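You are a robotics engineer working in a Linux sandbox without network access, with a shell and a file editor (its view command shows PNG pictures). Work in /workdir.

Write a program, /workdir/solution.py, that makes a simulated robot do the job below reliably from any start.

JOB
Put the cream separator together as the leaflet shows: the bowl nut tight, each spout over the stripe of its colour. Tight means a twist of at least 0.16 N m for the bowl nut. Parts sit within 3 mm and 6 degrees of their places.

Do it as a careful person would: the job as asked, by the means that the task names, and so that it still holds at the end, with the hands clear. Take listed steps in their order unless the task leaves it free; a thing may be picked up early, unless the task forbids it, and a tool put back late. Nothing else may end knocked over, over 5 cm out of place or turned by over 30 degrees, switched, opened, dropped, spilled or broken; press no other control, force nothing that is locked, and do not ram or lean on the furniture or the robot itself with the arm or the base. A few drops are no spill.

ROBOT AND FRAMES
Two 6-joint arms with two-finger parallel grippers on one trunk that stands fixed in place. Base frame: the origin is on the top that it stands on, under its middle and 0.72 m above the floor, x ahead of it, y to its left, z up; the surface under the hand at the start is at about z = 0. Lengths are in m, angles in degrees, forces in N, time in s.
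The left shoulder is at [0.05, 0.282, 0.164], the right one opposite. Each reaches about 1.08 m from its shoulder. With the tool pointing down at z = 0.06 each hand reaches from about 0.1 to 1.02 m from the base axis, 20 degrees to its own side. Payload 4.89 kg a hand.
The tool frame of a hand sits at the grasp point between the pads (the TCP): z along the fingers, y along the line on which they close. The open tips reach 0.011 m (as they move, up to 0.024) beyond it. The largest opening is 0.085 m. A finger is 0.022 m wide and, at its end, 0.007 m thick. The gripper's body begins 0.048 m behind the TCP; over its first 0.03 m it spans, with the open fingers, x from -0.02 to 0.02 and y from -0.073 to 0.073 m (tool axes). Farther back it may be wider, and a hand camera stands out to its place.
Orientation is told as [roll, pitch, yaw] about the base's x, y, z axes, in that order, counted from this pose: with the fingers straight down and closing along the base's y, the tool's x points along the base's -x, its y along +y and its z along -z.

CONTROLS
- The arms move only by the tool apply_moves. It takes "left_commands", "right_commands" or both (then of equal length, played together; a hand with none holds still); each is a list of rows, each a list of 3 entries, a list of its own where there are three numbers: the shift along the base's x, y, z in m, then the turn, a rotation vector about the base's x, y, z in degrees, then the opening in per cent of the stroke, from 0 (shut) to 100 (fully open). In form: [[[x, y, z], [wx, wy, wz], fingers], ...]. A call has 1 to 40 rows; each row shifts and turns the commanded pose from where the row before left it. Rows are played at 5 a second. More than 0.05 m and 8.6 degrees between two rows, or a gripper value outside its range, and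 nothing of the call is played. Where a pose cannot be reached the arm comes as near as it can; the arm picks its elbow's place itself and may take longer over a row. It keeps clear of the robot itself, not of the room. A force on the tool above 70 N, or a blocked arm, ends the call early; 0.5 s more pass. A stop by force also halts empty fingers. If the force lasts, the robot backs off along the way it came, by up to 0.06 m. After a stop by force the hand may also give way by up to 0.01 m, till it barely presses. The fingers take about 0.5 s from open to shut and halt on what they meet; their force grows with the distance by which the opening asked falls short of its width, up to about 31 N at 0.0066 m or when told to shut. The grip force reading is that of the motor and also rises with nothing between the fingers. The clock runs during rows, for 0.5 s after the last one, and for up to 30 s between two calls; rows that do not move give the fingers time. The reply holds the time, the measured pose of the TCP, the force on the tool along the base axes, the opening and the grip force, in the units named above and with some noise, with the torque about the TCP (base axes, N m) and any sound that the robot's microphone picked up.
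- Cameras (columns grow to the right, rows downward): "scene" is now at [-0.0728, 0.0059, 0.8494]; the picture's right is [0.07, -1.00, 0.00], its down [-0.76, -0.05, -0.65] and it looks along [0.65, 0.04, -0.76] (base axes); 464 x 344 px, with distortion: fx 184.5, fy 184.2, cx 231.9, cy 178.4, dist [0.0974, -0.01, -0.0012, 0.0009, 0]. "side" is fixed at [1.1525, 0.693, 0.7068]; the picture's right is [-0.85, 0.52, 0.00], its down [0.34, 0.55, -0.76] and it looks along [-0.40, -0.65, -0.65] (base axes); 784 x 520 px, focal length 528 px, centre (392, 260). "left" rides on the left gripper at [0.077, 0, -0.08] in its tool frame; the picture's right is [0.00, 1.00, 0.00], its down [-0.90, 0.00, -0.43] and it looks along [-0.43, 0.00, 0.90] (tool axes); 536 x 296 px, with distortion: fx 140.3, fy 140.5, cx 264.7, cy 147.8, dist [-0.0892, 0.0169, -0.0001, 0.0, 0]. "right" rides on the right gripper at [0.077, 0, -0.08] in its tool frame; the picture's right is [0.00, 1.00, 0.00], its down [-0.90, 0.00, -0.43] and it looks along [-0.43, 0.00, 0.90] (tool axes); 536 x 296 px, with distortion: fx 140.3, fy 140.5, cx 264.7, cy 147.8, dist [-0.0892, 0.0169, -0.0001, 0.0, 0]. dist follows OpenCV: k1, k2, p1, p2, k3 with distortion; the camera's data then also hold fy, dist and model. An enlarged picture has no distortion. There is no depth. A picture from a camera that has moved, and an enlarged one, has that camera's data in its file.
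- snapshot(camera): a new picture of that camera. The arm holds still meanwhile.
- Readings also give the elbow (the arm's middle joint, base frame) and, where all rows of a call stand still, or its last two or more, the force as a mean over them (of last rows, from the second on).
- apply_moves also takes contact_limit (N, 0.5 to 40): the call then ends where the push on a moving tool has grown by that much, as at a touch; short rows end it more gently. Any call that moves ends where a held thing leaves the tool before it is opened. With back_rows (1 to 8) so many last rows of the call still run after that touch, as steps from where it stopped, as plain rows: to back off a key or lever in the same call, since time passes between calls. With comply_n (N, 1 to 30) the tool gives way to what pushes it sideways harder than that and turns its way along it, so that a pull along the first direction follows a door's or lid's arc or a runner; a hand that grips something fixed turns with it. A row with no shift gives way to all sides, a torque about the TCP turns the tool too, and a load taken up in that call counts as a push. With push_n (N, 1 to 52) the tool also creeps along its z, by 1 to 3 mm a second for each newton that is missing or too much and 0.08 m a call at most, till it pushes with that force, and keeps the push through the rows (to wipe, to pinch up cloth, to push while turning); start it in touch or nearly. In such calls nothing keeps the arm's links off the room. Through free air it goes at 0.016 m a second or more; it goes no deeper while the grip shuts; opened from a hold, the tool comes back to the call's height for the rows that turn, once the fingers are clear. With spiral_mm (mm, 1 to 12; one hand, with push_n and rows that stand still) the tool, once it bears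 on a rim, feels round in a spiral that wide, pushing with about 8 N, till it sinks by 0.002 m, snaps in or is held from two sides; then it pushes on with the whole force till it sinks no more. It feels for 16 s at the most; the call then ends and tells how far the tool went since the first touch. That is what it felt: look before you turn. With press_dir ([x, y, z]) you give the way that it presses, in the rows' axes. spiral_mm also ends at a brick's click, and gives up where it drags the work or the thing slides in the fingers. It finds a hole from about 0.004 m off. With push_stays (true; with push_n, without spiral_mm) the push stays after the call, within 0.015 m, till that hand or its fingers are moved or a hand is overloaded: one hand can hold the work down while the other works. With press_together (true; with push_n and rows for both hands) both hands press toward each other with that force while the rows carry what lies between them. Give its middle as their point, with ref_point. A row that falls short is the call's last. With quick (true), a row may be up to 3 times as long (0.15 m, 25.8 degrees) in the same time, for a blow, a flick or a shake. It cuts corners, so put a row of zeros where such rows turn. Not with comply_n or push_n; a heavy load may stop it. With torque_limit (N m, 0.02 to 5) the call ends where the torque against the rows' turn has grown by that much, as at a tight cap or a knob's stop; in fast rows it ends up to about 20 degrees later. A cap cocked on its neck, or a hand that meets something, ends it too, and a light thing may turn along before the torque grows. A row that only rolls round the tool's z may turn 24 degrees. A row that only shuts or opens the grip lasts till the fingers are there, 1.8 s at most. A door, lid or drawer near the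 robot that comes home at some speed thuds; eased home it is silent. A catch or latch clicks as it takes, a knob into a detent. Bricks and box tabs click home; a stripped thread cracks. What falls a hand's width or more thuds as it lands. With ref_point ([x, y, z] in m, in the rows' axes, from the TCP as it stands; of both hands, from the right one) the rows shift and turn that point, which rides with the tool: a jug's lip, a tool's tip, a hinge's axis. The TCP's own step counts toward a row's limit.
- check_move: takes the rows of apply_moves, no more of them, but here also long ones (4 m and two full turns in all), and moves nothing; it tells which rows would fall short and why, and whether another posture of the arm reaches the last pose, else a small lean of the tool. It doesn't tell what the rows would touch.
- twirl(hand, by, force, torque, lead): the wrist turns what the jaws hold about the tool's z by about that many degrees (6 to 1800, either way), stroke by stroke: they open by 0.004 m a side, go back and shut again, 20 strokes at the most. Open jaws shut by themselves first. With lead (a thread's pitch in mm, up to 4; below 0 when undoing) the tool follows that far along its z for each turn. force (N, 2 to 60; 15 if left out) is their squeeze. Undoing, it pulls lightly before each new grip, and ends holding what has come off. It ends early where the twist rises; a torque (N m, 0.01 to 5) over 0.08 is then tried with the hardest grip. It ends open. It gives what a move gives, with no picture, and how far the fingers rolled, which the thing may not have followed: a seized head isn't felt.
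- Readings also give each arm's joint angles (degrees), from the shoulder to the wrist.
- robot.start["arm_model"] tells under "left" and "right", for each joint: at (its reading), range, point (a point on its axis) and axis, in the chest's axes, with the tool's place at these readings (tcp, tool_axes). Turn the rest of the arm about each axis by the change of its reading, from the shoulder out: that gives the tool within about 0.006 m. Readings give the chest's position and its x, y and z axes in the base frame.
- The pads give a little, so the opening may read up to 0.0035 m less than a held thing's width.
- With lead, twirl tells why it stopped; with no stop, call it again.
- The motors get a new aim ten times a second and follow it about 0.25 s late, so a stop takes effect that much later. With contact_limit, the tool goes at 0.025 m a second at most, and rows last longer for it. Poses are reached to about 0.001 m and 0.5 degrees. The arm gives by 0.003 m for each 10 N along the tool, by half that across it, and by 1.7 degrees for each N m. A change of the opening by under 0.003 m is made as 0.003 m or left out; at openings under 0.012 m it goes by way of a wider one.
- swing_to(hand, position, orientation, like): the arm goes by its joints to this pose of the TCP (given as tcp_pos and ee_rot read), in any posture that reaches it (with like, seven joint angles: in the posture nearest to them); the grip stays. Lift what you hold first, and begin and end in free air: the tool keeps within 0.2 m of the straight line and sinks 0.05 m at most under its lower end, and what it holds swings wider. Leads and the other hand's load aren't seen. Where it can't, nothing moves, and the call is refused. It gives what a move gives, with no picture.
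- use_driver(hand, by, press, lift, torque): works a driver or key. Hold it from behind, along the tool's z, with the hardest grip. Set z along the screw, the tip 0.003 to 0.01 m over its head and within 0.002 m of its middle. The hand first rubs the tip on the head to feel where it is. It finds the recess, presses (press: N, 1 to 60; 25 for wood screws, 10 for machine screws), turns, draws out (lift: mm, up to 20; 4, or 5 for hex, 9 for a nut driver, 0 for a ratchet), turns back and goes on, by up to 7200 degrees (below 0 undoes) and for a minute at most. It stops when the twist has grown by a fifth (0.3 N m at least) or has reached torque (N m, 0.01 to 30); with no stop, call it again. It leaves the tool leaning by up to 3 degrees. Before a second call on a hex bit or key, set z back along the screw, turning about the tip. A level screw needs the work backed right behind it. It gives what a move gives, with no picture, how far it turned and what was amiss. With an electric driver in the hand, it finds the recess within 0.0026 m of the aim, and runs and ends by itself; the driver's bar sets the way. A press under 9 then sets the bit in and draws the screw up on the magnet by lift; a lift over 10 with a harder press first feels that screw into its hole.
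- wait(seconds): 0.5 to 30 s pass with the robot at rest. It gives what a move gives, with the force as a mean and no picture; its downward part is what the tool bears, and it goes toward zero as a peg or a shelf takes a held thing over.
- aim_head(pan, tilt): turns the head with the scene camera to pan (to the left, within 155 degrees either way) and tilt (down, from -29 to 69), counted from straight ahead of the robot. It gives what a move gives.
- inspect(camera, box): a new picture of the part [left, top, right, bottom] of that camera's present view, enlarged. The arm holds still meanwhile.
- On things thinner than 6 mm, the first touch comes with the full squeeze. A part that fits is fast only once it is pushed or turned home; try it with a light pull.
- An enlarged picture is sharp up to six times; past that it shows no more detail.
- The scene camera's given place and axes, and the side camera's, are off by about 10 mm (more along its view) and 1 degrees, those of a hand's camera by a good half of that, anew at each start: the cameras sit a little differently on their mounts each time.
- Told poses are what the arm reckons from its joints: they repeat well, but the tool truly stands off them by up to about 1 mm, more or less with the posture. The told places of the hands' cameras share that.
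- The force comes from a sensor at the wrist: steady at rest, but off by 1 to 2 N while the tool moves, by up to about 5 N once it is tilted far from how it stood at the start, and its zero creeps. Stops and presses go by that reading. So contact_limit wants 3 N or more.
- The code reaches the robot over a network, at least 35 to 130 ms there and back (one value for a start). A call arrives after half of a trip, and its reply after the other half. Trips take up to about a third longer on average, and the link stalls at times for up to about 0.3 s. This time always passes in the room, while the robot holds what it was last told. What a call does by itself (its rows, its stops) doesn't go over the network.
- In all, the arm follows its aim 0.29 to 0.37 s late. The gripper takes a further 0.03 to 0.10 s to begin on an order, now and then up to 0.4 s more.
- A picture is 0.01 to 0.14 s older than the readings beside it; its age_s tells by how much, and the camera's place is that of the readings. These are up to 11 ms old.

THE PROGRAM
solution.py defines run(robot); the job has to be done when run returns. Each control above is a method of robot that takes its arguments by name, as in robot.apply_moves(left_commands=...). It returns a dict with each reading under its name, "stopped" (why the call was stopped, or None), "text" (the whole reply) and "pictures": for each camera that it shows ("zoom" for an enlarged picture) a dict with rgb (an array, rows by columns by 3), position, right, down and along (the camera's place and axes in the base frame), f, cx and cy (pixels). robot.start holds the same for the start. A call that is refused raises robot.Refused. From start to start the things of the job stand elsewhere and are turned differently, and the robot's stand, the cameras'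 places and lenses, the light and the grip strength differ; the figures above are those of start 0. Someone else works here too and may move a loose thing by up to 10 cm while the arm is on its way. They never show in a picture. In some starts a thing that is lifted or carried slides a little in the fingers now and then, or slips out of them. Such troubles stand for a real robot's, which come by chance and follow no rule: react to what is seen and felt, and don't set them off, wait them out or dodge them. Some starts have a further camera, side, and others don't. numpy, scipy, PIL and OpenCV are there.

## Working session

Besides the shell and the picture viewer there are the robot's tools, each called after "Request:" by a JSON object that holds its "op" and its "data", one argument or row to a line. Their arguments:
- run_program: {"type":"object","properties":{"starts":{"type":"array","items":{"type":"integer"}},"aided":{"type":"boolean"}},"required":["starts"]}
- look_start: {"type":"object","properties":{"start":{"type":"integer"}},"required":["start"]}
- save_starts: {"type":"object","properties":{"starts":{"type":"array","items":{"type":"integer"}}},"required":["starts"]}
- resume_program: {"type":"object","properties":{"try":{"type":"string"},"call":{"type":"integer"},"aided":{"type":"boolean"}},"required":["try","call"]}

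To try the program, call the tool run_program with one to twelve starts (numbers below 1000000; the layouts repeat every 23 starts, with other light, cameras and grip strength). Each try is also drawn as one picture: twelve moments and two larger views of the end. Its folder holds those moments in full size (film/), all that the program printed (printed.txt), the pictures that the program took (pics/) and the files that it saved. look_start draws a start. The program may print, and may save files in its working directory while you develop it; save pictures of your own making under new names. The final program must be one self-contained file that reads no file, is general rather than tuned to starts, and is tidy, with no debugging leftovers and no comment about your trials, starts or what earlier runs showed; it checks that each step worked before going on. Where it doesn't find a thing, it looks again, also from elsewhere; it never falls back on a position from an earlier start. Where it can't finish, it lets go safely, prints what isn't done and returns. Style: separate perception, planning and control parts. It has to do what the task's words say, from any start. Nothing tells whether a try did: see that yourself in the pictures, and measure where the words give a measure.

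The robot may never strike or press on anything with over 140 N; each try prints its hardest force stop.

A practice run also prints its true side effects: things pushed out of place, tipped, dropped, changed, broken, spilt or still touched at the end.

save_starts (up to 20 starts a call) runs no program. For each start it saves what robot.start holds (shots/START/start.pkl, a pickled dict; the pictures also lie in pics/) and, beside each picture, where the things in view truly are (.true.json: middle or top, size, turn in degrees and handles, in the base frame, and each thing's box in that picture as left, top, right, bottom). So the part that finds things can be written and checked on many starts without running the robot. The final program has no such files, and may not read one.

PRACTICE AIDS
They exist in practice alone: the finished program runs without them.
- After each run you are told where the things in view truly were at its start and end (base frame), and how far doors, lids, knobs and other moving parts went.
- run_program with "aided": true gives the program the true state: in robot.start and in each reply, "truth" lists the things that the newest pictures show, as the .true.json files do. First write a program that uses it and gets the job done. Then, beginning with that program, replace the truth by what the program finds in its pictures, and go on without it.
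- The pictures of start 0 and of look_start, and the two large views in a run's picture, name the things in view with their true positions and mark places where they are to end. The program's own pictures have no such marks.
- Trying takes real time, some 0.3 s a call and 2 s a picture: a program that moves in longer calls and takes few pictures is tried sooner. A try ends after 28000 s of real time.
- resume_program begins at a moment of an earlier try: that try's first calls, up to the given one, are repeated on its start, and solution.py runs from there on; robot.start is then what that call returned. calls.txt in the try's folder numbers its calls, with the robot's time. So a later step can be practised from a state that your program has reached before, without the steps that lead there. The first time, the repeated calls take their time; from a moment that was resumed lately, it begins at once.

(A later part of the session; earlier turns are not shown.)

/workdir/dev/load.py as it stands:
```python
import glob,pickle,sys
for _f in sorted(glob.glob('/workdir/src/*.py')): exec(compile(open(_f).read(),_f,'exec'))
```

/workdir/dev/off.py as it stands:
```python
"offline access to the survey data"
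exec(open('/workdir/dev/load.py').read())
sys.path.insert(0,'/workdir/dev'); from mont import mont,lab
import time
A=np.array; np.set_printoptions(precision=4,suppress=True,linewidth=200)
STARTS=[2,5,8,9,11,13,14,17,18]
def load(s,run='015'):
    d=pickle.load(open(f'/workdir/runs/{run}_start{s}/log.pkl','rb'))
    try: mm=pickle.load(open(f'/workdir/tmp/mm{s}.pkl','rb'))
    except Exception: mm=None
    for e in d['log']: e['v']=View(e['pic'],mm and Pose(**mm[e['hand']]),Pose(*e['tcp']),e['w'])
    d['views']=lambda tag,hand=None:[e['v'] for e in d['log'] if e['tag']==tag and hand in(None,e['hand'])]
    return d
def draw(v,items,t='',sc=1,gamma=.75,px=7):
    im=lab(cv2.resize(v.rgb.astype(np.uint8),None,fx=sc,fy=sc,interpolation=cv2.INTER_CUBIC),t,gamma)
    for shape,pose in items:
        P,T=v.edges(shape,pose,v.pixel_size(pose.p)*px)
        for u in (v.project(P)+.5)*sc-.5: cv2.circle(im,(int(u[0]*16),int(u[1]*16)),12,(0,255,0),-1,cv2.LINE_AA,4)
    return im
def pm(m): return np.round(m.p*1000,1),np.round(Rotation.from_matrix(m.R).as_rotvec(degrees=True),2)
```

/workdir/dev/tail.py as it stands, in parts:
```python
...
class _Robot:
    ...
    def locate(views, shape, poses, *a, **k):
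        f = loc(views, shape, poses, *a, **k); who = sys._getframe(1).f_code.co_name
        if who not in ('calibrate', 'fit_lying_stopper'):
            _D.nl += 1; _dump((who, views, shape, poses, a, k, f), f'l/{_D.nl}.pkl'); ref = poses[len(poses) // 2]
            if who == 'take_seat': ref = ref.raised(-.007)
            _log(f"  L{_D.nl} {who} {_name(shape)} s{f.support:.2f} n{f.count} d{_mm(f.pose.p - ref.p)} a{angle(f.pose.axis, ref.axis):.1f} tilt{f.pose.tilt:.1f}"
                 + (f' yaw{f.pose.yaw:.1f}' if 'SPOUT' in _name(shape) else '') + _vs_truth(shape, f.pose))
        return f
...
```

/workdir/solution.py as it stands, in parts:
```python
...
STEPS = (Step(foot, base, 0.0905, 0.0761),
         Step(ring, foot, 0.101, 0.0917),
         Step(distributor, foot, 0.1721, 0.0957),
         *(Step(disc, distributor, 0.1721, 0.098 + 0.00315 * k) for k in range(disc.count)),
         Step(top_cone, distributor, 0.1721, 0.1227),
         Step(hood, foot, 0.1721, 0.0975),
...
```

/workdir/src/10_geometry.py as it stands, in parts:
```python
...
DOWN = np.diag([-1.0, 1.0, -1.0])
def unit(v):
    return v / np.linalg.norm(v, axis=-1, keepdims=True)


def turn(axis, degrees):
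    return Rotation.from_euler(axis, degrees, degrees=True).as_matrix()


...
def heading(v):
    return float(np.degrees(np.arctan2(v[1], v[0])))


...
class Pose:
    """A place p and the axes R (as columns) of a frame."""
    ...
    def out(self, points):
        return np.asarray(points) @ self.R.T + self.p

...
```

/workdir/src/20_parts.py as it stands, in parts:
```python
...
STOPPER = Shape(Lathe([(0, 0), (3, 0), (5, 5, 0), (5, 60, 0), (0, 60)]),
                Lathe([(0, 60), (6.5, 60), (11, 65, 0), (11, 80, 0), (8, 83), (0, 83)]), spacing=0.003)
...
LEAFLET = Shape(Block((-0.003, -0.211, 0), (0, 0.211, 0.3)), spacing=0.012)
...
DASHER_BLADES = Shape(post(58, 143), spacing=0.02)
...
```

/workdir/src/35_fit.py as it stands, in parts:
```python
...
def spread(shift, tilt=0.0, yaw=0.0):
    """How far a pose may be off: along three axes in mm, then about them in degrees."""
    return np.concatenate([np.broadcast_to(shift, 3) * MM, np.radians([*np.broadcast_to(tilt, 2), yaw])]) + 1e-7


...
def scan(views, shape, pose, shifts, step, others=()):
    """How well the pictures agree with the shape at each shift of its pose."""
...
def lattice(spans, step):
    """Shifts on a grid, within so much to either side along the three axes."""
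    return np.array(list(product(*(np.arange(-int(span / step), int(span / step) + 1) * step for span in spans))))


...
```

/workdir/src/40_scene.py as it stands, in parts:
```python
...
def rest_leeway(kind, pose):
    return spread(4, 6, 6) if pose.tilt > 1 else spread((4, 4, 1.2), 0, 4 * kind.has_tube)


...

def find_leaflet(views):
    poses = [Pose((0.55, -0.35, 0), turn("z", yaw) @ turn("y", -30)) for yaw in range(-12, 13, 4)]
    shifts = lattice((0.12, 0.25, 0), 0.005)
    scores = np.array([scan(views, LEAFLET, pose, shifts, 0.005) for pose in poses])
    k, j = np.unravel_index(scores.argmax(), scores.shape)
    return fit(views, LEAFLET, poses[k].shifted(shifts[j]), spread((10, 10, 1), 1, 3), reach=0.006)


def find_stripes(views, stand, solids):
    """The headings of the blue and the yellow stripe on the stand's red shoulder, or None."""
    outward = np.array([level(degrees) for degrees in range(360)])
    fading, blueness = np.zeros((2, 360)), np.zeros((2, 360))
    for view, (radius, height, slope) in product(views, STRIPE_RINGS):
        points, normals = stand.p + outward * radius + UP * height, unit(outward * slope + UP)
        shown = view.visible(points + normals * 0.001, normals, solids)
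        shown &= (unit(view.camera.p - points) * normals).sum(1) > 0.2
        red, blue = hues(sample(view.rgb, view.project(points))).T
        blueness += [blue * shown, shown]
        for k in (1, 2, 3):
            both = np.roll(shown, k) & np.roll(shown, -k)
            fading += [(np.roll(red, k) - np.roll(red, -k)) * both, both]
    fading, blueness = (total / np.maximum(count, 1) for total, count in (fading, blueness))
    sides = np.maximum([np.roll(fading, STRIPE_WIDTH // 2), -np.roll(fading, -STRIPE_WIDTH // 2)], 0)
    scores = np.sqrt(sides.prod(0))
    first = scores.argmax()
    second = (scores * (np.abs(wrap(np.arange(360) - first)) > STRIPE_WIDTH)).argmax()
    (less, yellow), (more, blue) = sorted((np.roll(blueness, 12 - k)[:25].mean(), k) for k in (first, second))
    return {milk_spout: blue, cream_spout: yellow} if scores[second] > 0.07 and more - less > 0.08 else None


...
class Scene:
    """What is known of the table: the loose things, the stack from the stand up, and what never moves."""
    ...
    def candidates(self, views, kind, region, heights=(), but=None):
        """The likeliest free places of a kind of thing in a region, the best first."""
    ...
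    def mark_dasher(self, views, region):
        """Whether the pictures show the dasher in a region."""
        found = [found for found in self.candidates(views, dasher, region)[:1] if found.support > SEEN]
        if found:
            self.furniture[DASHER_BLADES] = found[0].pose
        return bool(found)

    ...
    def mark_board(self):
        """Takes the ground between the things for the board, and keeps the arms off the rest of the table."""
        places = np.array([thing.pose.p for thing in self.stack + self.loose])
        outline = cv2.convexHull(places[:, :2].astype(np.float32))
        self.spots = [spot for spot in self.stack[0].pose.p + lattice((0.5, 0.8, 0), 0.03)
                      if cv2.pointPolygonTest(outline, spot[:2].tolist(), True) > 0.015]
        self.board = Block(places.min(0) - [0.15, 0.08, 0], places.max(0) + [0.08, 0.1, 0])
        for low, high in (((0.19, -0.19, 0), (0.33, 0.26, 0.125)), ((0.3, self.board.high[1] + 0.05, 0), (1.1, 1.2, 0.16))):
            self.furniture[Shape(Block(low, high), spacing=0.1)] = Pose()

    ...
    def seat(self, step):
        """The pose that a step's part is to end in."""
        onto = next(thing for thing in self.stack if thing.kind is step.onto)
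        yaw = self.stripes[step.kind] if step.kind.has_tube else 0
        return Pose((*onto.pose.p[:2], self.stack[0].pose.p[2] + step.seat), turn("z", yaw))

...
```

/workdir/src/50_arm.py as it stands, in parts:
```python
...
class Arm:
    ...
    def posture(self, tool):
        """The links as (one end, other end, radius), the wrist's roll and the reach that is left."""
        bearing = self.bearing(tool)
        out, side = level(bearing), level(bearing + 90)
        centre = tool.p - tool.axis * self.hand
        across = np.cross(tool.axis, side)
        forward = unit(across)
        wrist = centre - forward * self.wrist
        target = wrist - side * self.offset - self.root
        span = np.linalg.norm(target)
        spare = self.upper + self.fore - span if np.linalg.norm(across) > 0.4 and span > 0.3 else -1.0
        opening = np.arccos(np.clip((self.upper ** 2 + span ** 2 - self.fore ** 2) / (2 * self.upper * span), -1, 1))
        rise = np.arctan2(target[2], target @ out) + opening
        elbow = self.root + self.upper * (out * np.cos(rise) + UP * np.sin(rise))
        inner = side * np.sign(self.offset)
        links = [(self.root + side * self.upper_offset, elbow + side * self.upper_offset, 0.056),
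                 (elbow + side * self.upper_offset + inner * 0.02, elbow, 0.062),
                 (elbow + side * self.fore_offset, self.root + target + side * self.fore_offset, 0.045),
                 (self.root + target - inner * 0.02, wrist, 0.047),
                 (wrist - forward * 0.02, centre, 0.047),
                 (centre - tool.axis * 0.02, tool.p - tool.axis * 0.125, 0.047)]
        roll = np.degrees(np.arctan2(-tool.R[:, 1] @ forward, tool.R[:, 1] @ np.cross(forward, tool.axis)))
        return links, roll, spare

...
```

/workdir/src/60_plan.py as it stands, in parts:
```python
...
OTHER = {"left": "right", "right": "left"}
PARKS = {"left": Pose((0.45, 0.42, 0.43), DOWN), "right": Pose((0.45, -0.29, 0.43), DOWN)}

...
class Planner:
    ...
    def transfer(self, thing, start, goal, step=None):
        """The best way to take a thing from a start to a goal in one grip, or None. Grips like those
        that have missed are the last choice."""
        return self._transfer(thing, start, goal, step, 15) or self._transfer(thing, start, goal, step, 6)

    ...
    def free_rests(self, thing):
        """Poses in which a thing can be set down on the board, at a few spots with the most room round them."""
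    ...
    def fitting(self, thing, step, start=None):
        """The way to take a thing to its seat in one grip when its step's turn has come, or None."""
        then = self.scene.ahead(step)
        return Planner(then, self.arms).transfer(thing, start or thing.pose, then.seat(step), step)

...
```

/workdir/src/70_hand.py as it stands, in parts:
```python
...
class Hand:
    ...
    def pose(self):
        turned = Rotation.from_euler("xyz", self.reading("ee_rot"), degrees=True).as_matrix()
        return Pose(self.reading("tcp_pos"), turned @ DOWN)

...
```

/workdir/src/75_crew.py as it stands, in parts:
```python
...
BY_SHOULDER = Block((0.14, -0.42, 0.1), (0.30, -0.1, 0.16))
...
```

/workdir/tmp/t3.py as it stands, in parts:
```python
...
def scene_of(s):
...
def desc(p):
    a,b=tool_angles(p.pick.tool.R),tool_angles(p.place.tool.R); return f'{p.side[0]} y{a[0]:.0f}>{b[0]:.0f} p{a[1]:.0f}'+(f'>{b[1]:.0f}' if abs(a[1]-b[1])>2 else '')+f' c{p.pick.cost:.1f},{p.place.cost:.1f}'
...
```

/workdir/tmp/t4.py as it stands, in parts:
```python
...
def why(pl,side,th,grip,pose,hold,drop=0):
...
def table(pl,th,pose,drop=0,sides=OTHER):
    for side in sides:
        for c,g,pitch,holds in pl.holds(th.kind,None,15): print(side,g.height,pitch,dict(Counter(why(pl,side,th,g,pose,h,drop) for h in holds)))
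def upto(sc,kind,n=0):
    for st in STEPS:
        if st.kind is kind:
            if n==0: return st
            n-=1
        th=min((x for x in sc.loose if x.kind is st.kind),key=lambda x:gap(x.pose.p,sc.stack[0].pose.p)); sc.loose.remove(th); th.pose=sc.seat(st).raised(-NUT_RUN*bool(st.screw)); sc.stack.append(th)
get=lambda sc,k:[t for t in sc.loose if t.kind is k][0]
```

View /workdir/tmp/a.png

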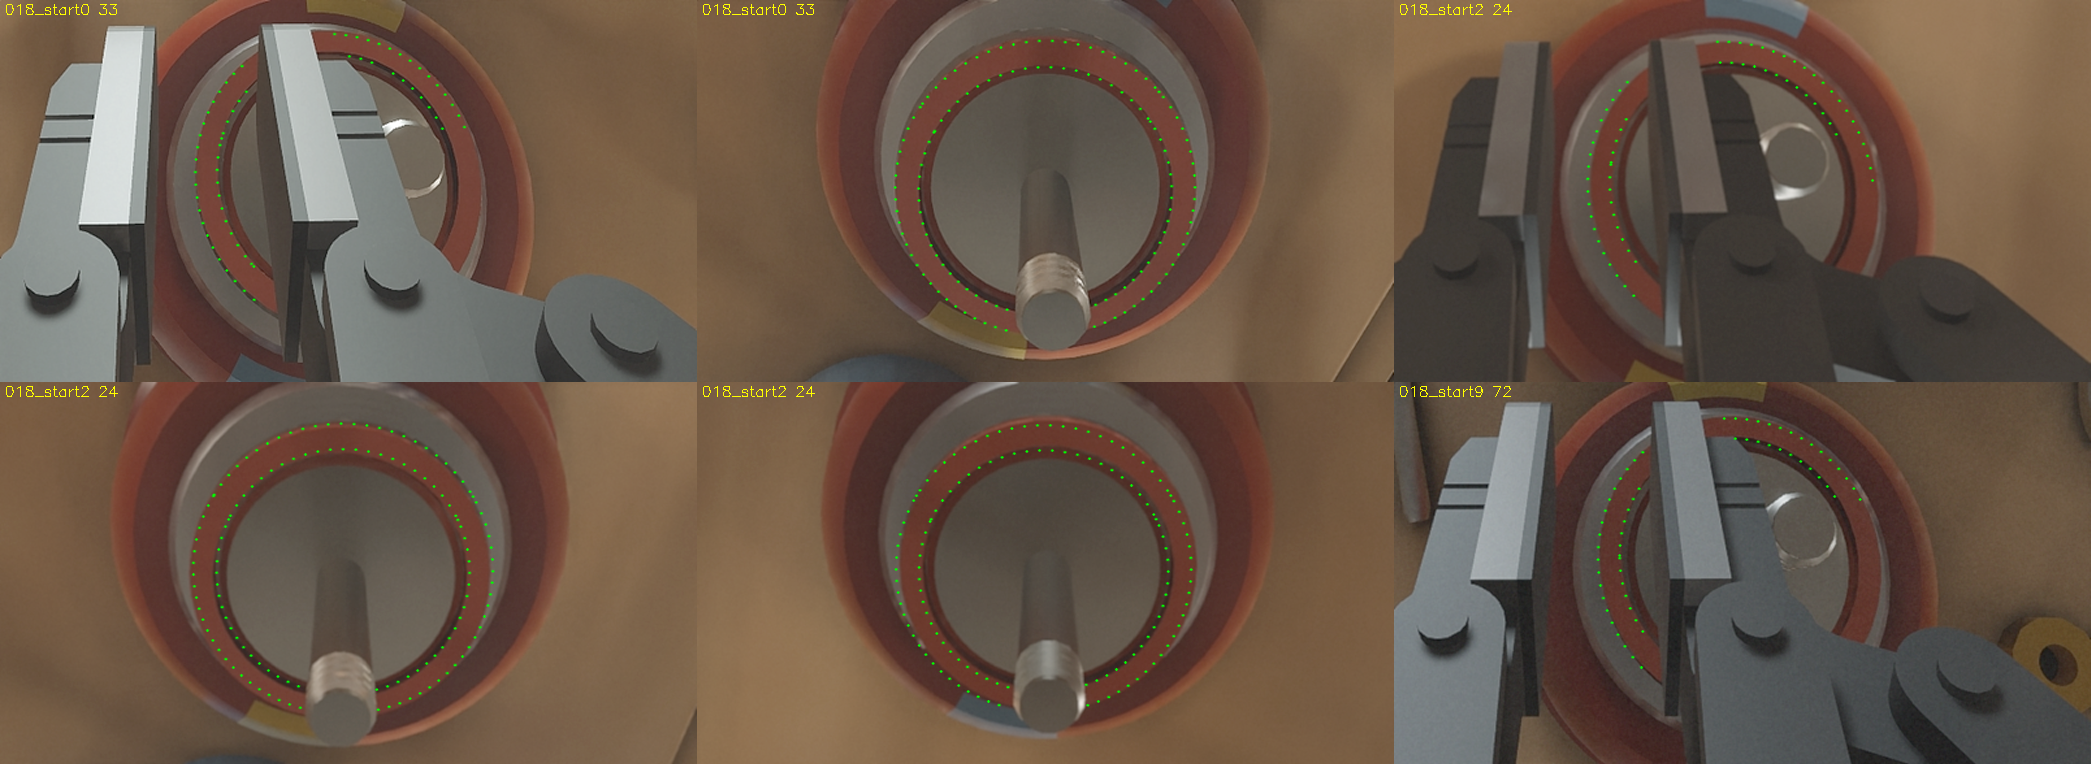

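```bash
cd /workdir && python3 - <<'EOF'
import re
def sub(f,a,b,n=1):
    p=f'src/{f}'; s=open(p).read(); assert s.count(a)>=1,(f,a); open(p,'w').write(s.replace(a,b) if n==0 else s.replace(a,b,n))
sub('50_arm.py',"""        links = [(self.root + side * self.upper_offset, elbow + side * self.upper_offset, 0.056),
""","""        bulge = elbow - 0.025 * unit(elbow - self.root) + side * self.upper_offset
        links = [(self.root + side * self.upper_offset, elbow + side * self.upper_offset, 0.056),
                 (bulge + inner * 0.01, bulge - inner * 0.02, 0.080),
""")
sub('60_plan.py','Pose((0.45, 0.42, 0.43), DOWN)','Pose((0.45, 0.32, 0.43), DOWN)')
sub('40_scene.py',"""        for low, high in (((0.19, -0.19, 0), (0.33, 0.26, 0.125)), ((0.3, self.board.high[1] + 0.05, 0), (1.1, 1.2, 0.16))):
""","""        for low, high in (((0.135, -0.19, 0), (0.33, 0.3, 0.125)), ((0.3, self.board.high[1] + 0.05, 0), (1.1, 1.2, 0.16))):
""")
sub('40_scene.py',"spread((10, 10, 1), 1, 3), reach=0.006)","spread((10, 10, 0.5), 0.4, 3), reach=0.006)")
sub('40_scene.py',"self.furniture[DASHER_BLADES] = found[0].pose","self.furniture[DASHER_BLADES] = Pose(found[0].pose.p * [1, 1, 0])")
EOF
cat > tmp/t5.py <<'EOF'
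exec(open('/workdir/dev/off.py').read())
for s in STARTS:
    d=load(s); B=A(d['B']); vs=d['views']('dasher'); sc=Scene(); o=[]
    for lz in (1.2,.05):
        rest_leeway=lambda k,p: spread((4,4,lz))
        f=sc.candidates(vs,dasher,BY_SHOULDER)[0]; o.append((np.round((f.pose.p-B*[1,1,0])*1000,1),round(f.support,2)))
    vs=d['views']('leaf'); f=find_leaflet(vs)
    print(s,len(vs),o,np.round(f.pose.p*1000),round(f.pose.yaw,1),round(f.pose.tilt,1),round(f.support,2),np.round(f.pose.out([[0,-.2,.3],[0,.2,.3]])*1000).tolist())
EOF
python3 tmp/t5.py; (python3 tmp/t3.py 2 9 13 17 > tmp/o1.txt &  python3 tmp/t3.py 5 11 14 18 8 > tmp/o2.txt; wait); cat tmp/o1.txt tmp/o2.txt
```

```text
2 1 [(array([-514. , -168.7,    2.5]), np.float64(0.46)), (array([-515.2, -170.6,    0. ]), np.float64(0.45))] [ 529. -280.   -1.] -4.1 29.1 0.72 [[369.0, -471.0, 260.0], [397.0, -72.0, 262.0]]
5 1 [(array([-514.9, -168.8,    0.8]), np.float64(0.36)), (array([-515.4, -169.4,    0. ]), np.float64(0.36))] [ 533. -275.    3.] -2.9 31.0 0.67 [[371.0, -475.0, 256.0], [387.0, -75.0, 264.0]]
8 1 [(array([-516.1, -169.9,   -1. ]), np.float64(0.36)), (array([-515.4, -169.1,   -0. ]), np.float64(0.35))] [ 551. -247.   -2.] 0.0 29.4 0.63 [[404.0, -446.0, 259.0], [404.0, -46.0, 259.0]]
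9 1 [(array([-515.6, -167.8,    0.5]), np.float64(0.48)), (array([-515.8, -168.3,    0. ]), np.float64(0.48))] [ 587. -364.   -1.] -4.4 29.3 0.64 [[425.0, -552.0, 261.0], [456.0, -153.0, 260.0]]
11 1 [(array([-517.3, -168.5,    0.8]), np.float64(0.43)), (array([-517.6, -169. ,    0. ]), np.float64(0.43))] [ 543. -341.   -1.] 2.8 29.3 0.63 [[406.0, -548.0, 260.0], [386.0, -149.0, 261.0]]
13 1 [(array([-514.5, -169.7,    0.7]), np.float64(0.44)), (array([-514.9, -170. ,    0. ]), np.float64(0.44))] [ 538. -251.    4.] 1.6 30.8 0.57 [[394.0, -464.0, 256.0], [377.0, -64.0, 267.0]]
14 1 [(array([-517.5, -167.2,    0.6]), np.float64(0.37)), (array([-517.8, -167.7,    0. ]), np.float64(0.37))] [ 522. -260.   -1.] -6.3 29.5 0.73 [[354.0, -444.0, 260.0], [397.0, -46.0, 261.0]]
17 1 [(array([-516.1, -167.8,    1.8]), np.float64(0.5)), (array([-517. , -169.4,    0. ]), np.float64(0.51))] [ 533. -325.   -2.] 0.2 29.0 0.68 [[388.0, -525.0, 261.0], [386.0, -125.0, 261.0]]
18 1 [(array([-515.4, -169.9,    0.5]), np.float64(0.52)), (array([-515.6, -170.4,    0. ]), np.float64(0.52))] [ 581. -381.   -2.] -4.9 29.3 0.66 [[418.0, -567.0, 261.0], [452.0, -169.0, 260.0]]
start 2 [ 0.721 -0.111  0.01 ] parks [True, True]
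    foot r y15>15 p-0 c0.0,0.0 0s | ring r y75>105 p-48 c0.6,1.7 2s | distributor r y15>15 p-0 c0.0,0.0 0s | disc r y0>0 p0 c0.0,1.0 7s | disc r y0>0 p10 c0.0,0.9 6s | disc r y0>0 p-0 c0.0,0.8 5s | disc r y-30>-30 p10 c0.0,0.7 5s | disc r y-30>-30 p30 c0.0,0.2 5s | disc r y-90>-60 p20 c0.2,0.2 4s | disc r y-60>-60 p30 c0.0,0.2 3s | disc r y-60>-60 p30 c1.4,0.2 5s | cone r y0>0 p0 c0.0,0.0 1s | hood r y0>0 p0 c0.0,0.0 1s | nut r y15>15 p0 c0.0,0.0 0s | TIGHT ('left', array([-30.,  75.,  -0.]), array([0.  , 0.  , 0.07])) 0s | ahead 2s | spout r y120>30 p-20 c0.0,0.7 8s | spout l y-30>-30 p20 c0.0,0.0 1s | chamber l y75>60 p-20 c0.0,0.0 0s | float l y-45>-45 p28 c0.0,0.0 0s | tank l y-30>-30 p10 c0.0,0.0 0s | stopper l y22>15 p-37>45 c0.0,0.0 1s
start 9 [ 0.77  -0.209  0.01 ] parks [True, True]
    foot r y0>0 p0 c0.0,0.0 0s | ring r y-90>-90 p-48 c0.5,1.7 6s | distributor r y-0>0 p10 c0.0,0.0 0s | disc r y0>0 p-0 c0.0,1.0 6s | disc r y-0>0 p20 c0.0,0.9 4s | disc r y0>0 p-0 c0.0,0.8 6s | disc r y0>0 p-0 c0.0,0.8 5s | disc r y-0>0 p20 c0.0,0.3 1s | disc r y-15>-15 p-0 c0.0,0.4 3s | disc r y0>0 p-0 c0.0,0.1 1s | disc r y-0>0 p20 c0.0,0.2 1s | cone r y0>0 p-0 c0.0,0.0 1s | hood r y0>0 p-0 c0.0,0.0 1s | nut r y135>90 p0 c0.0,0.0 0s | TIGHT ('left', array([-30.,  75.,  -0.]), array([0.  , 0.  , 0.07])) 0s | EARLY yellow spout ('l y61>-30 p20 c0.0,0.0', array([0.86, 0.09, 0.01])) | EARLY float ('r y0>0 p20 c0.0,0.0', array([ 0.74, -0.36,  0.01])) | ahead 7s | spout r y59>-45 p-10 c0.0,0.6 6s | spout r y150>60 p-20 c0.0,0.0 0s | chamber l y-45>-45 p30 c0.0,0.0 1s | float r y45>45 p20 c0.0,0.0 1s | tank r y15>15 p10 c0.0,0.0 0s | stopper r y99>75 p-33>45 c0.0,0.0 1s
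start 13 [ 0.72  -0.009  0.01 ] parks [True, True]
    foot r y15>15 p0 c0.0,0.0 0s | ring r y-90>-75 p-48 c0.0,1.7 5s | distributor r y15>15 p-0 c0.0,0.0 0s | disc r y15>15 p-0 c0.0,1.0 6s | disc r y15>15 p10 c0.0,0.9 3s | disc r y15>15 p-0 c0.0,0.8 5s | disc r y15>15 p0 c0.0,0.8 5s | disc r y15>15 p10 c0.0,0.5 3s | disc r y0>0 p-0 c0.0,0.4 2s | disc r y0>0 p-0 c0.0,0.1 1s | disc r y15>15 p10 c0.0,0.2 3s | cone r y15>15 p-0 c0.0,0.0 1s | hood r y15>15 p0 c0.0,0.0 1s | nut l y-45>-30 p-0 c0.0,0.0 0s | TIGHT ('left', array([-24.,  75.,   0.]), array([0.  , 0.  , 0.07])) 0s | ahead 3s | spout l y29>-60 p-10 c0.0,0.6 8s | spout l y-71>-60 p-10 c0.0,0.0 0s | chamber l y75>60 p-20 c0.0,0.0 0s | float l y-45>-45 p20 c0.0,0.0 0s | tank l y75>60 p10 c0.0,0.0 1s | stopper l y-60>-60 p45 c0.0,0.0 1s
start 17 [ 0.721 -0.16   0.01 ] parks [True, True]
    foot r y0>0 p0 c0.0,0.0 0s | ring r y75>90 p-48 c0.6,1.7 2s | distributor r y0>0 p-0 c0.0,0.0 0s | disc r y0>0 p-0 c0.0,1.0 6s | disc r y0>0 p10 c0.0,0.9 4s | disc r y-30>-30 p10 c0.0,0.9 6s | disc r y-30>-30 p10 c0.0,0.7 5s | disc r y-60>-60 p20 c0.2,0.3 4s | disc r y-75>-60 p30 c0.0,0.2 4s | disc r y-75>-60 p30 c0.1,0.2 4s | disc r y-60>-60 p30 c1.5,0.2 5s | cone r y0>0 p-0 c0.0,0.0 1s | hood r y0>0 p0 c0.0,0.0 1s | nut r y75>75 p-0 c0.0,0.0 0s | TIGHT ('left', array([-30.,  75.,  -0.]), array([0.  , 0.  , 0.07])) 0s | ahead 3s | spout r y60>-30 p-20 c0.0,0.7 7s | spout l y49>60 p-20 c0.0,0.0 0s | chamber l y90>75 p-20 c0.0,0.0 0s | float l y-45>-45 p28 c0.0,0.0 0s | tank r y30>30 p10 c0.0,0.0 0s | stopper r y128>75 p-51>45 c0.3,0.0 1s
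start 5 [ 0.722 -0.061  0.01 ] parks [True, True]
    foot r y15>15 p0 c0.0,0.0 0s | ring r y75>105 p-48 c0.6,1.7 3s | distributor r y15>15 p10 c0.0,0.0 0s | disc r y15>15 p-0 c0.0,1.0 7s | disc r y15>15 p10 c0.0,0.9 4s | disc r y0>0 p0 c0.0,0.8 6s | disc r y0>0 p0 c0.0,0.8 5s | disc r y0>0 p10 c0.0,0.5 4s | disc r y0>0 p0 c0.0,0.4 3s | disc r y0>0 p-0 c0.0,0.1 1s | disc r y-0>0 p10 c0.0,0.2 1s | cone r y15>15 p0 c0.0,0.0 1s | hood r y0>0 p0 c0.0,0.0 1s | nut r y15>15 p0 c0.0,0.0 0s | TIGHT ('left', array([-24.,  75.,   0.]), array([0.  , 0.  , 0.07])) 0s | ahead 2s | spout r y75>-15 p-10 c0.0,0.6 7s | spout l y-104>75 p-20 c0.0,0.0 0s | chamber l y75>60 p-20 c0.0,0.0 0s | float r y60>60 p28 c0.0,0.0 1s | tank l y-15>-15 p10 c0.0,0.0 0s | stopper l y41>30 p-30>45 c0.0,0.0 1s
start 11 [ 0.721 -0.11   0.01 ] parks [True, True]
    foot r y15>15 p0 c0.0,0.0 0s | ring r y72>96 p-48 c0.8,1.7 5s | distributor r y15>15 p-0 c0.0,0.0 0s | disc r y0>0 p0 c0.0,1.0 6s | disc r y0>0 p10 c0.0,0.9 6s | disc r y0>0 p-0 c0.0,0.8 5s | disc r y-15>-15 p10 c0.0,0.7 6s | disc r y-30>-30 p30 c0.0,0.2 5s | disc r y-90>-60 p20 c0.2,0.2 5s | disc r y-60>-60 p30 c0.0,0.2 3s | disc r y-60>-60 p30 c1.4,0.2 5s | cone r y0>0 p-0 c0.0,0.0 1s | hood r y0>0 p0 c0.0,0.0 1s | nut RELAY r y30>30 p12 c0.0,0.0 then r y60>60 p-0 c0.1,0.0 2s | TIGHT ('left', array([-30.,  75.,  -0.]), array([0.  , 0.  , 0.07])) 0s | ahead 2s | spout r y-27>75 p-10 c0.0,0.6 5s | spout l y60>60 p-20 c0.0,0.0 0s | chamber l y75>60 p-20 c0.0,0.0 0s | float l y-45>-45 p28 c0.0,0.0 0s | tank l y-30>-30 p10 c0.0,0.0 0s | stopper l y-121>-90 p-33>55 c0.0,0.0 1s
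start 14 [ 0.719 -0.109  0.01 ] parks [True, True]
    foot r y15>15 p0 c0.0,0.0 0s | ring r y75>105 p-48 c0.6,1.7 2s | distributor r y15>15 p10 c0.0,0.0 1s | disc r y0>0 p-0 c0.0,1.0 6s | disc r y-15>-15 p10 c0.0,0.9 4s | disc r y-15>-15 p10 c0.0,0.9 6s | disc r y-30>-30 p10 c0.0,0.7 5s | disc r y-45>-45 p30 c0.0,0.2 5s | disc r y-75>-60 p30 c0.0,0.2 3s | disc r y-75>-60 p30 c0.2,0.2 4s | disc r y-60>-60 p30 c1.6,0.2 4s | cone r y0>0 p-0 c0.0,0.0 1s | hood r y0>0 p-0 c0.0,0.0 1s | nut r y15>15 p-0 c0.5,0.0 1s | TIGHT ('right', array([108.,  75.,  -0.]), array([0.  , 0.  , 0.07])) 0s | ahead 2s | spout l y-56>45 p-20 c0.0,0.7 5s | spout l y-16>-15 p20 c0.0,0.0 0s | chamber l y75>60 p-20 c0.0,0.0 0s | float l y-45>-45 p28 c0.0,0.0 0s | tank l y-15>-15 p10 c0.0,0.0 0s | stopper r y37>45 p-26>45 c0.0,0.0 1s
start 18 [ 0.77 -0.21  0.01] parks [True, True]
    foot r y0>0 p0 c0.0,0.0 0s | ring r y-90>-90 p-48 c0.5,1.7 6s | distributor r y0>0 p-0 c0.0,0.0 0s | disc r y0>0 p-0 c0.0,1.0 6s | disc r y-0>0 p20 c0.0,0.9 4s | disc r y0>0 p-0 c0.0,0.8 5s | disc r y0>0 p0 c0.0,0.8 5s | disc r y0>0 p20 c0.0,0.3 1s | disc r y-15>-15 p-0 c0.0,0.4 3s | disc r y0>0 p-0 c0.0,0.1 1s | disc r y-0>0 p20 c0.0,0.2 1s | cone r y0>0 p-0 c0.0,0.0 1s | hood r y0>0 p-0 c0.0,0.0 1s | nut r y30>30 p-0 c0.0,0.0 0s | TIGHT ('left', array([-24.,  79.,   0.]), array([0.  , 0.  , 0.08])) 0s | EARLY float ('r y0>0 p20 c0.0,0.0', array([ 0.74, -0.36,  0.01])) | EARLY stopper None | ahead 16s | spout r y119>30 p-20 c0.0,0.7 5s | spout l y-55>-60 p20 c0.0,0.0 0s | chamber r y45>45 p20 c0.3,0.0 1s | float r y45>45 p20 c0.0,0.0 1s | tank r y15>15 p-0 c0.0,0.0 0s | stopper NONE 15s
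start 8 [ 0.721 -0.06   0.01 ] parks [True, True]
    foot r y15>15 p-0 c0.0,0.0 0s | ring r y75>105 p-48 c0.6,1.7 2s | distributor r y15>15 p0 c0.0,0.0 0s | disc r y15>15 p-0 c0.0,1.0 6s | disc r y15>15 p10 c0.0,0.9 5s | disc r y0>0 p0 c0.0,0.8 6s | disc r y0>0 p-0 c0.0,0.8 5s | disc r y-0>0 p10 c0.0,0.5 4s | disc r y0>0 p0 c0.0,0.4 3s | disc r y0>0 p-0 c0.0,0.1 1s | disc r y-0>0 p10 c0.0,0.2 3s | cone r y15>15 p0 c0.0,0.0 1s | hood r y15>15 p0 c0.0,0.0 1s | nut r y75>75 p-0 c0.0,0.0 0s | TIGHT ('left', array([-24.,  75.,   0.]), array([0.  , 0.  , 0.07])) 0s | ahead 7s | spout r y75>-15 p-10 c0.0,0.6 8s | spout l y111>60 p-20 c0.0,0.0 1s | chamber l y75>60 p-20 c0.0,0.0 0s | float l y-45>-45 p20 c0.0,0.0 0s | tank l y-15>-15 p10 c0.0,0.0 0s | stopper r y94>78 p-32>55 c1.6,0.0 5s
```

```bash
cd /workdir && python3 - <<'EOF'
def sub(f,a,b,n=1):
    p=f'src/{f}'; s=open(p).read(); assert s.count(a)>=1,(f,a); open(p,'w').write(s.replace(a,b) if n==0 else s.replace(a,b,n))
sub('40_scene.py',"spread((10, 10, 0.5), 0.4, 3), reach=0.006)","spread((10, 10, 0), 0, 3), reach=0.006)")
sub('40_scene.py','''Pose((0.55, -0.35, 0), turn("z", yaw) @ turn("y", -30))''','''Pose((0.55, -0.35, -0.001), turn("z", yaw) @ turn("y", -29.3))''')
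sub('40_scene.py',"self.furniture[DASHER_BLADES] = Pose(found[0].pose.p * [1, 1, 0])","self.furniture[DASHER_BLADES] = found[0].pose")
sub('40_scene.py',"spread((4, 4, 1.2), 0, 4 * kind.has_tube)","spread((4, 4, 1.2 * (kind is not dasher)), 0, 4 * kind.has_tube)")
EOF
cat > tmp/t5.py <<'EOF'
exec(open('/workdir/tmp/t4.py').read())
for s in STARTS:
    d=load(s); vs=d['views']('leaf'); f=find_leaflet(vs)
    print(s,np.round(f.pose.p*1000),round(f.pose.yaw,1),round(f.pose.tilt,1),round(f.support,2),np.round(f.pose.out([[0,-.2,.3],[0,.2,.3]])*1000).tolist())
sc,pl=scene_of(18); st=upto(sc,stopper); th=get(sc,stopper); print(th.middle,heading(th.pose.axis),th.pose.tilt,sc.stack[0].pose.p,get(sc,holder).pose.p)
table(pl,th,th.pose)
table(pl,th,sc.seat(st))
print([np.round(p.out(STOPPER.middle),2) for p in pl.free_rests(th)])
EOF
python3 tmp/t5.py
```

```text
2 [ 529. -280.   -1.] -3.8 29.3 0.71 [[369.0, -470.0, 261.0], [396.0, -71.0, 261.0]]
5 [ 533. -275.   -1.] -1.8 29.3 0.63 [[380.0, -470.0, 261.0], [392.0, -70.0, 261.0]]
8 [ 552. -246.   -1.] 0.1 29.3 0.6 [[405.0, -447.0, 261.0], [404.0, -47.0, 261.0]]
9 [ 587. -364.   -1.] -4.5 29.3 0.64 [[425.0, -552.0, 261.0], [456.0, -153.0, 261.0]]
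11 [ 538. -334.   -1.] 5.1 29.3 0.5 [[410.0, -546.0, 261.0], [374.0, -148.0, 261.0]]
13 [ 541. -245.   -1.] 4.9 29.3 0.58 [[412.0, -457.0, 261.0], [378.0, -58.0, 261.0]]
14 [ 519. -255.   -1.] -4.1 29.3 0.49 [[358.0, -444.0, 261.0], [387.0, -45.0, 261.0]]
17 [ 533. -325.   -1.] 0.3 29.3 0.68 [[387.0, -525.0, 261.0], [385.0, -125.0, 261.0]]
18 [ 577. -372.   -1.] -2.4 29.3 0.51 [[421.0, -566.0, 261.0], [438.0, -166.0, 261.0]]
[ 0.687 -0.067  0.019] -29.999999999999996 84.0 [ 0.7699 -0.2098  0.01  ] [ 0.685  -0.0049  0.01  ]
left 0.0725 45 {'reach': 24}
left 0.0725 -45 {'reach': 24}
left 0.0725 55 {'reach': 24}
left 0.0725 -55 {'reach': 24}
left 0.0725 35 {'reach': 24}
left 0.0725 -35 {'reach': 24}
left 0.0725 65 {'reach': 23, "link:['CREAM_SPOUT']": 1}
left 0.0725 -65 {'reach': 24}
left 0.0725 20 {'reach': 24}
left 0.0725 -20 {'reach': 24}
left 0.0725 90 {"grip:['CREAM_SPOUT']:1:need5": 1, 'hover/floor': 4, "link:['LEAFLET_ROOM']": 2, 'reach': 15, 'link:[]': 1, "grip:['CREAM_SPOUT']:0:need5": 1}
left 0.0725 -90 {'reach': 21, 'link:[]': 1, 'hover/floor': 1, "link:['LEAFLET_ROOM']": 1}
right 0.0725 45 {"link:['MILK_SPOUT']": 1, "link:['FOOT']": 1, "link:['BASE']": 3, 'reach': 17, "link:['PEG']": 1, "link:['CREAM_SPOUT']": 1}
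right 0.0725 -45 {'reach': 19, "link:['CREAM_SPOUT']": 1, "link:['MILK_SPOUT']": 1, "link:['FOOT']": 1, "link:['BASE']": 1, "link:['PEG']": 1}
right 0.0725 55 {"link:['MILK_SPOUT']": 1, "link:['FOOT']": 1, "link:['BASE']": 3, 'reach': 18, "link:['CREAM_SPOUT']": 1}
right 0.0725 -55 {'reach': 19, "link:['CREAM_SPOUT']": 1, "link:['MILK_SPOUT']": 1, "link:['FOOT']": 1, "link:['BASE']": 1, "link:['PEG']": 1}
right 0.0725 35 {"link:['HOOD']": 1, "link:['BASE']": 7, 'reach': 16}
right 0.0725 -35 {'reach': 19, "link:['HOOD']": 1, "link:['BASE']": 4}
right 0.0725 65 {"link:['CREAM_SPOUT']": 2, "link:['MILK_SPOUT']": 1, "link:['FOOT']": 1, "link:['BASE']": 2, 'reach': 17, "link:['TANK']": 1}
right 0.0725 -65 {'reach': 17, "link:['TANK']": 1, "link:['CREAM_SPOUT']": 2, "link:['MILK_SPOUT']": 1, "link:['FOOT']": 1, "link:['BASE']": 2}
right 0.0725 20 {'reach': 18, "link:['BASE']": 6}
right 0.0725 -20 {'reach': 20, "link:['BASE']": 4}
right 0.0725 90 {"link:['TANK']": 4, 'hover/floor': 1, "link:['LEAFLET_ROOM']": 8, 'reach': 11}
right 0.0725 -90 {'reach': 11, "link:['TANK']": 4, "grip:['HOOD']:1:need5": 1, "link:['LEAFLET_ROOM']": 8}
left 0.0725 45 {'ok': 7, 'reach': 17}
left 0.0725 -45 {'reach': 20, 'ok': 4}
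left 0.0725 55 {'ok': 7, 'hover/floor': 1, 'reach': 16}
left 0.0725 -55 {'reach': 19, 'ok': 4, 'hover/floor': 1}
left 0.0725 35 {'hover/floor': 1, 'reach': 18, 'ok': 5}
left 0.0725 -35 {'reach': 20, 'ok': 3, 'hover/floor': 1}
left 0.0725 65 {"grip:['TANK']:-2:need2": 9, 'reach': 15}
left 0.0725 -65 {'reach': 19, "grip:['TANK']:-2:need2": 5}
left 0.0725 20 {'reach': 24}
left 0.0725 -20 {'reach': 24}
left 0.0725 90 {"link:['LEAFLET_ROOM']": 2, 'reach': 18, "grip:['TANK']:-3:need2": 4}
left 0.0725 -90 {'reach': 24}
right 0.0725 45 {'ok': 13, 'hover/floor': 2, 'reach': 9}
right 0.0725 -45 {'reach': 11, 'hover/floor': 2, 'ok': 11}
right 0.0725 55 {'ok': 13, 'reach': 10, 'hover/floor': 1}
right 0.0725 -55 {'reach': 13, 'hover/floor': 1, 'ok': 10}
right 0.0725 35 {'ok': 14, 'hover/floor': 1, 'reach': 9}
right 0.0725 -35 {'reach': 11, 'ok': 12, 'hover/floor': 1}
right 0.0725 65 {"grip:['TANK']:-2:need2": 13, 'reach': 11}
right 0.0725 -65 {'reach': 15, "grip:['TANK']:-2:need2": 9}
right 0.0725 20 {'ok': 15, 'hover/floor': 2, 'reach': 7}
right 0.0725 -20 {'reach': 9, 'hover/floor': 2, 'ok': 13}
right 0.0725 90 {"link:['LEAFLET_ROOM']": 4, "grip:['TANK']:-3:need2": 2, 'reach': 18}
right 0.0725 -90 {'reach': 23, "link:['LEAFLET_ROOM']": 1}
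[array([ 0.71, -0.09,  0.02]), array([ 0.71, -0.09,  0.02]), array([ 0.71, -0.09,  0.02]), array([ 0.71, -0.09,  0.02]), array([ 0.74, -0.36,  0.02]), array([ 0.74, -0.36,  0.02]), array([ 0.74, -0.36,  0.02]), array([ 0.74, -0.36,  0.02]), array([ 0.83, -0.09,  0.02]), array([ 0.83, -0.09,  0.02]), array([ 0.83, -0.09,  0.02]), array([ 0.83, -0.09,  0.02]), array([ 0.86, -0.33,  0.02]), array([ 0.86, -0.33,  0.02]), array([ 0.86, -0.33,  0.02]), array([ 0.86, -0.33,  0.02])]
```

```bash
cd /workdir && python3 - <<'EOF'
def sub(f,a,b,n=1):
    p=f'src/{f}'; s=open(p).read(); assert s.count(a)>=1,(f,a); open(p,'w').write(s.replace(a,b) if n==0 else s.replace(a,b,n))
s=open('src/40_scene.py').read(); a=s.index('def find_leaflet'); b=s.index('def find_stripes')
s=s[:a]+'''def find_leaflet(views):
    """The fit of the leaflet on its easel."""
    poses = [Pose((0.55, -0.35, -0.001), turn("z", yaw) @ turn("y", -29.3)) for yaw in range(-12, 13, 4)]
    shifts = lattice((0.12, 0.25, 0), 0.005)
    scores = np.array([scan(views, LEAFLET, pose, shifts, 0.005) for pose in poses])
    k, j = np.unravel_index(scores.argmax(), scores.shape)
    poses = [Pose(poses[k].p + shifts[j], turn("z", yaw) @ poses[k].R) for yaw in range(-5, 6)]
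    return locate(views, LEAFLET, poses, (0.02, 0.02, 0), spread((10, 10, 0), 0, 3))


'''+s[b:]
open('src/40_scene.py','w').write(s)
EOF
cat > tmp/t5.py <<'EOF'
exec(open('/workdir/tmp/t4.py').read())
for s in STARTS:
    d=load(s); vs=d['views']('leaf'); t=time.time(); f=find_leaflet(vs)
    print(s,np.round(f.pose.p*1000),round(f.pose.yaw,1),round(f.pose.tilt,1),round(f.support,2),np.round(f.pose.out([[0,-.2,.3],[0,.2,.3]])*1000).tolist(),round(time.time()-t,1))
sc,pl=scene_of(18); st=upto(sc,milk_spout); th=get(sc,stopper)
for side in OTHER:
  for c,g,pitch,holds in pl.holds(th.kind,None,15):
    r=Counter(why(pl,side,th,g,th.pose,h) for h in holds)
    if abs(pitch)==90 or r['ok']: print(side,pitch,dict(r))
for rest in pl.free_rests(th):
    a=pl.transfer(th,th.pose,rest); b=pl.fitting(th,STEPS[-1],start=rest)
    print(np.round(rest.out(STOPPER.middle),2),round(heading(rest.axis)),a and desc(a),b and desc(b))
EOF
python3 tmp/t5.py
```

```text
2 [ 529. -280.   -1.] -3.8 29.3 0.71 [[369.0, -470.0, 261.0], [396.0, -71.0, 261.0]] 0.2
5 [ 533. -275.   -1.] -1.8 29.3 0.63 [[380.0, -470.0, 261.0], [392.0, -70.0, 261.0]] 0.2
8 [ 552. -246.   -1.] 0.1 29.3 0.6 [[405.0, -447.0, 261.0], [404.0, -47.0, 261.0]] 0.2
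9 [ 587. -364.   -1.] -4.5 29.3 0.64 [[425.0, -552.0, 261.0], [456.0, -153.0, 261.0]] 0.2
11 [ 543. -340.   -1.] 3.0 29.3 0.64 [[407.0, -548.0, 261.0], [386.0, -148.0, 261.0]] 0.2
13 [ 541. -245.   -1.] 4.9 29.3 0.58 [[412.0, -457.0, 261.0], [378.0, -58.0, 261.0]] 0.3
14 [ 522. -260.   -1.] -6.1 29.3 0.73 [[355.0, -443.0, 261.0], [397.0, -45.0, 261.0]] 0.2
17 [ 533. -325.   -1.] 0.3 29.3 0.68 [[387.0, -525.0, 261.0], [385.0, -125.0, 261.0]] 0.2
18 [ 582. -382.   -1.] -5.1 29.3 0.65 [[417.0, -568.0, 261.0], [453.0, -169.0, 261.0]] 0.2
left 90 {"grip:['MILK_SPOUT']:-4:need2": 4, "link:['LEAFLET_ROOM']": 2, 'reach': 15, "link:['TANK']": 2, "grip:['MILK_SPOUT']:-4:need5": 1}
left -90 {'reach': 21, "link:['TANK']": 2, "link:['LEAFLET_ROOM']": 1}
right 90 {"grip:['MILK_SPOUT']:-4:need2": 3, "link:['LEAFLET_ROOM']": 8, 'reach': 11, "link:['TANK']": 1, "grip:['MILK_SPOUT']:-4:need5": 1}
right -90 {'reach': 11, "link:['TANK']": 1, "grip:['MILK_SPOUT']:-4:need5": 1, "grip:['MILK_SPOUT']:-4:need2": 2, "grip:['HOOD']:1:need5": 1, "link:['LEAFLET_ROOM']": 8}
[ 0.74 -0.36  0.02] 180 None None
[ 0.74 -0.36  0.02] 90 None None
[ 0.74 -0.36  0.02] -90 None r y-90>-60 p-39>45 c0.2,0.0
[ 0.74 -0.36  0.02] 0 None None
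[ 0.86 -0.33  0.02] 180 None None
[ 0.86 -0.33  0.02] 90 None None
[ 0.86 -0.33  0.02] -90 None r y-88>-54 p-29>55 c0.0,0.0
[ 0.86 -0.33  0.02] 0 None None
[ 0.71 -0.12  0.02] 180 None l y0>90 p29>-55 c0.0,0.0
[ 0.71 -0.12  0.02] 0 None None
[ 0.86 -0.12  0.02] 180 None None
[ 0.86 -0.12  0.02] 90 None l y90>-15 p-39>45 c0.0,0.0
[ 0.86 -0.12  0.02] -90 None None
[ 0.86 -0.12  0.02] 0 None None
```

```bash
cd /workdir && ls shots | tr '\n' ' '; python3 - <<'EOF'
import pickle,glob,json,numpy as np
for s in sorted(int(x.split('/')[-1]) for x in glob.glob('shots/*')):
    T={}
    for f in glob.glob(f'shots/{s}/pics/*.true.json'):
        j=json.load(open(f)); j=j if isinstance(j,list) else j.get('things',j)
        for t in j: T[t['name']]=t
    g=T.get('green top cone'); 
    if not g: print(s,'?'); continue
    B=np.array(g['centre'])[:2]+[-.03,.195]
    o=[]
    for n in ('tap stopper','blue milk spout','milk tank','bowl foot','brass distributor'):
        t=T.get(n); o.append(f"{n.split()[-1][:4]} {np.round((np.array(t['centre'])[:2]-B)*1000).astype(int)}"+(f" y{t['yaw']:.0f}" if n[0] in 'tb' and n!='bowl foot' and n[1]!='r' else '')+(f" t{t['tilt']}" if n[0]=='t' else '') if t else n+'?')
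    print(s,np.round(B,2),' | '.join(o))
EOF
```

```text
0 1 10 11 12 13 14 15 16 17 18 19 2 3 4 5 7 8 9 0 [ 0.72 -0.01] stop [-150   99] y72 t75 | spou [ 39 150] y0 | tank [-40 351] | foot [ -57 -121] | dist [ 101 -114]
1 [ 0.77 -0.21] stop [-155  193] y149 t94 | spou [ 39 149] y0 | tank [-70 415] | foot [ -70 -150] | dist [192 -89]
2 [ 0.72 -0.11] stop [-132  268] y112 t81 | spou [ 39 150] y0 | tank [  0 345] | foot [ -70 -150] | dist [ 185 -115]
3 [ 0.72 -0.06] stop [-124  264] y50 t83 | spou [ 39 149] y0 | tank [-32 433] | foot [ -70 -151] | dist [ 133 -117]
4 [ 0.72 -0.11] stop [-117  145] y-129 t84 | spou [ 40 149] y0 | tank [-13 419] | foot [ -70 -150] | dist [123 -31]
5 [ 0.72 -0.06] stop [-148  246] y129 t75 | spou [ 39 149] y0 | tank [-69 399] | foot [ -70 -151] | dist [ 185 -116]
7 [ 0.72 -0.06] stop [-121  -36] y127 t84 | spou [ 39 149] y0 | tank [-28 438] | foot [ -70 -151] | dist [ 185 -116]
8 [ 0.72 -0.06] stop [-167  131] y-4 t84 | spou [ 39 150] y0 | tank [-67 377] | foot [ -70 -150] | dist [ 159 -108]
9 [ 0.77 -0.21] stop [-109   61] y-171 t84 | spou [ 16 184] y14 | tank [-59 414] | foot [ -70 -150] | dist [184 -98]
10 [ 0.72 -0.11] stop [-142  261] y76 t77 | spou [-23 154] y-168 | tank [-10 432] | foot [ -70 -151] | dist [ 127 -114]
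11 [ 0.72 -0.11] stop [-129  103] y-31 t84 | spou [ 29 158] y168 | tank [-12 403] | foot [ -70 -151] | dist [117 -78]
12 [ 0.67 -0.11] stop [-124  222] y-171 t84 | spou [ 40 150] y0 | tank [  0 345] | foot [ -57 -123] | dist [ 188 -104]
13 [ 0.72 -0.01] stop [-184   40] y-133 t0 | spou [ 39 149] y0 | tank [-11 440] | foot [ -70 -151] | dist [  96 -122]
14 [ 0.72 -0.11] stop [-148  132] y140 t75 | spou [-42 251] y169 | tank [ 20 425] | foot [ -70 -151] | dist [ 185 -116]
15 [ 0.77 -0.21] stop [-118    9] y130 t84 | spou [ 39 150] y0 | tank [-34 364] | foot [ -70 -150] | dist [ 155 -121]
16 [ 0.77 -0.21] stop [-127  132] y169 t84 | spou [ 39 149] y0 | tank [-57 405] | foot [ -53 -134] | dist [ 131 -105]
17 [ 0.72 -0.16] stop [-146  258] y-138 t96 | spou [ 39 150] y0 | tank [-56 407] | foot [ -66 -142] | dist [119 -88]
18 [ 0.77 -0.21] stop [-84 144] y60 t84 | spou [ 39 150] y0 | tank [-47 340] | foot [ -70 -150] | dist [ 123 -115]
19 [ 0.77 -0.21] stop [-121  140] y124 t84 | spou [ 39 150] y0 | tank [-62 394] | foot [ -70 -150] | dist [ 181 -106]
```

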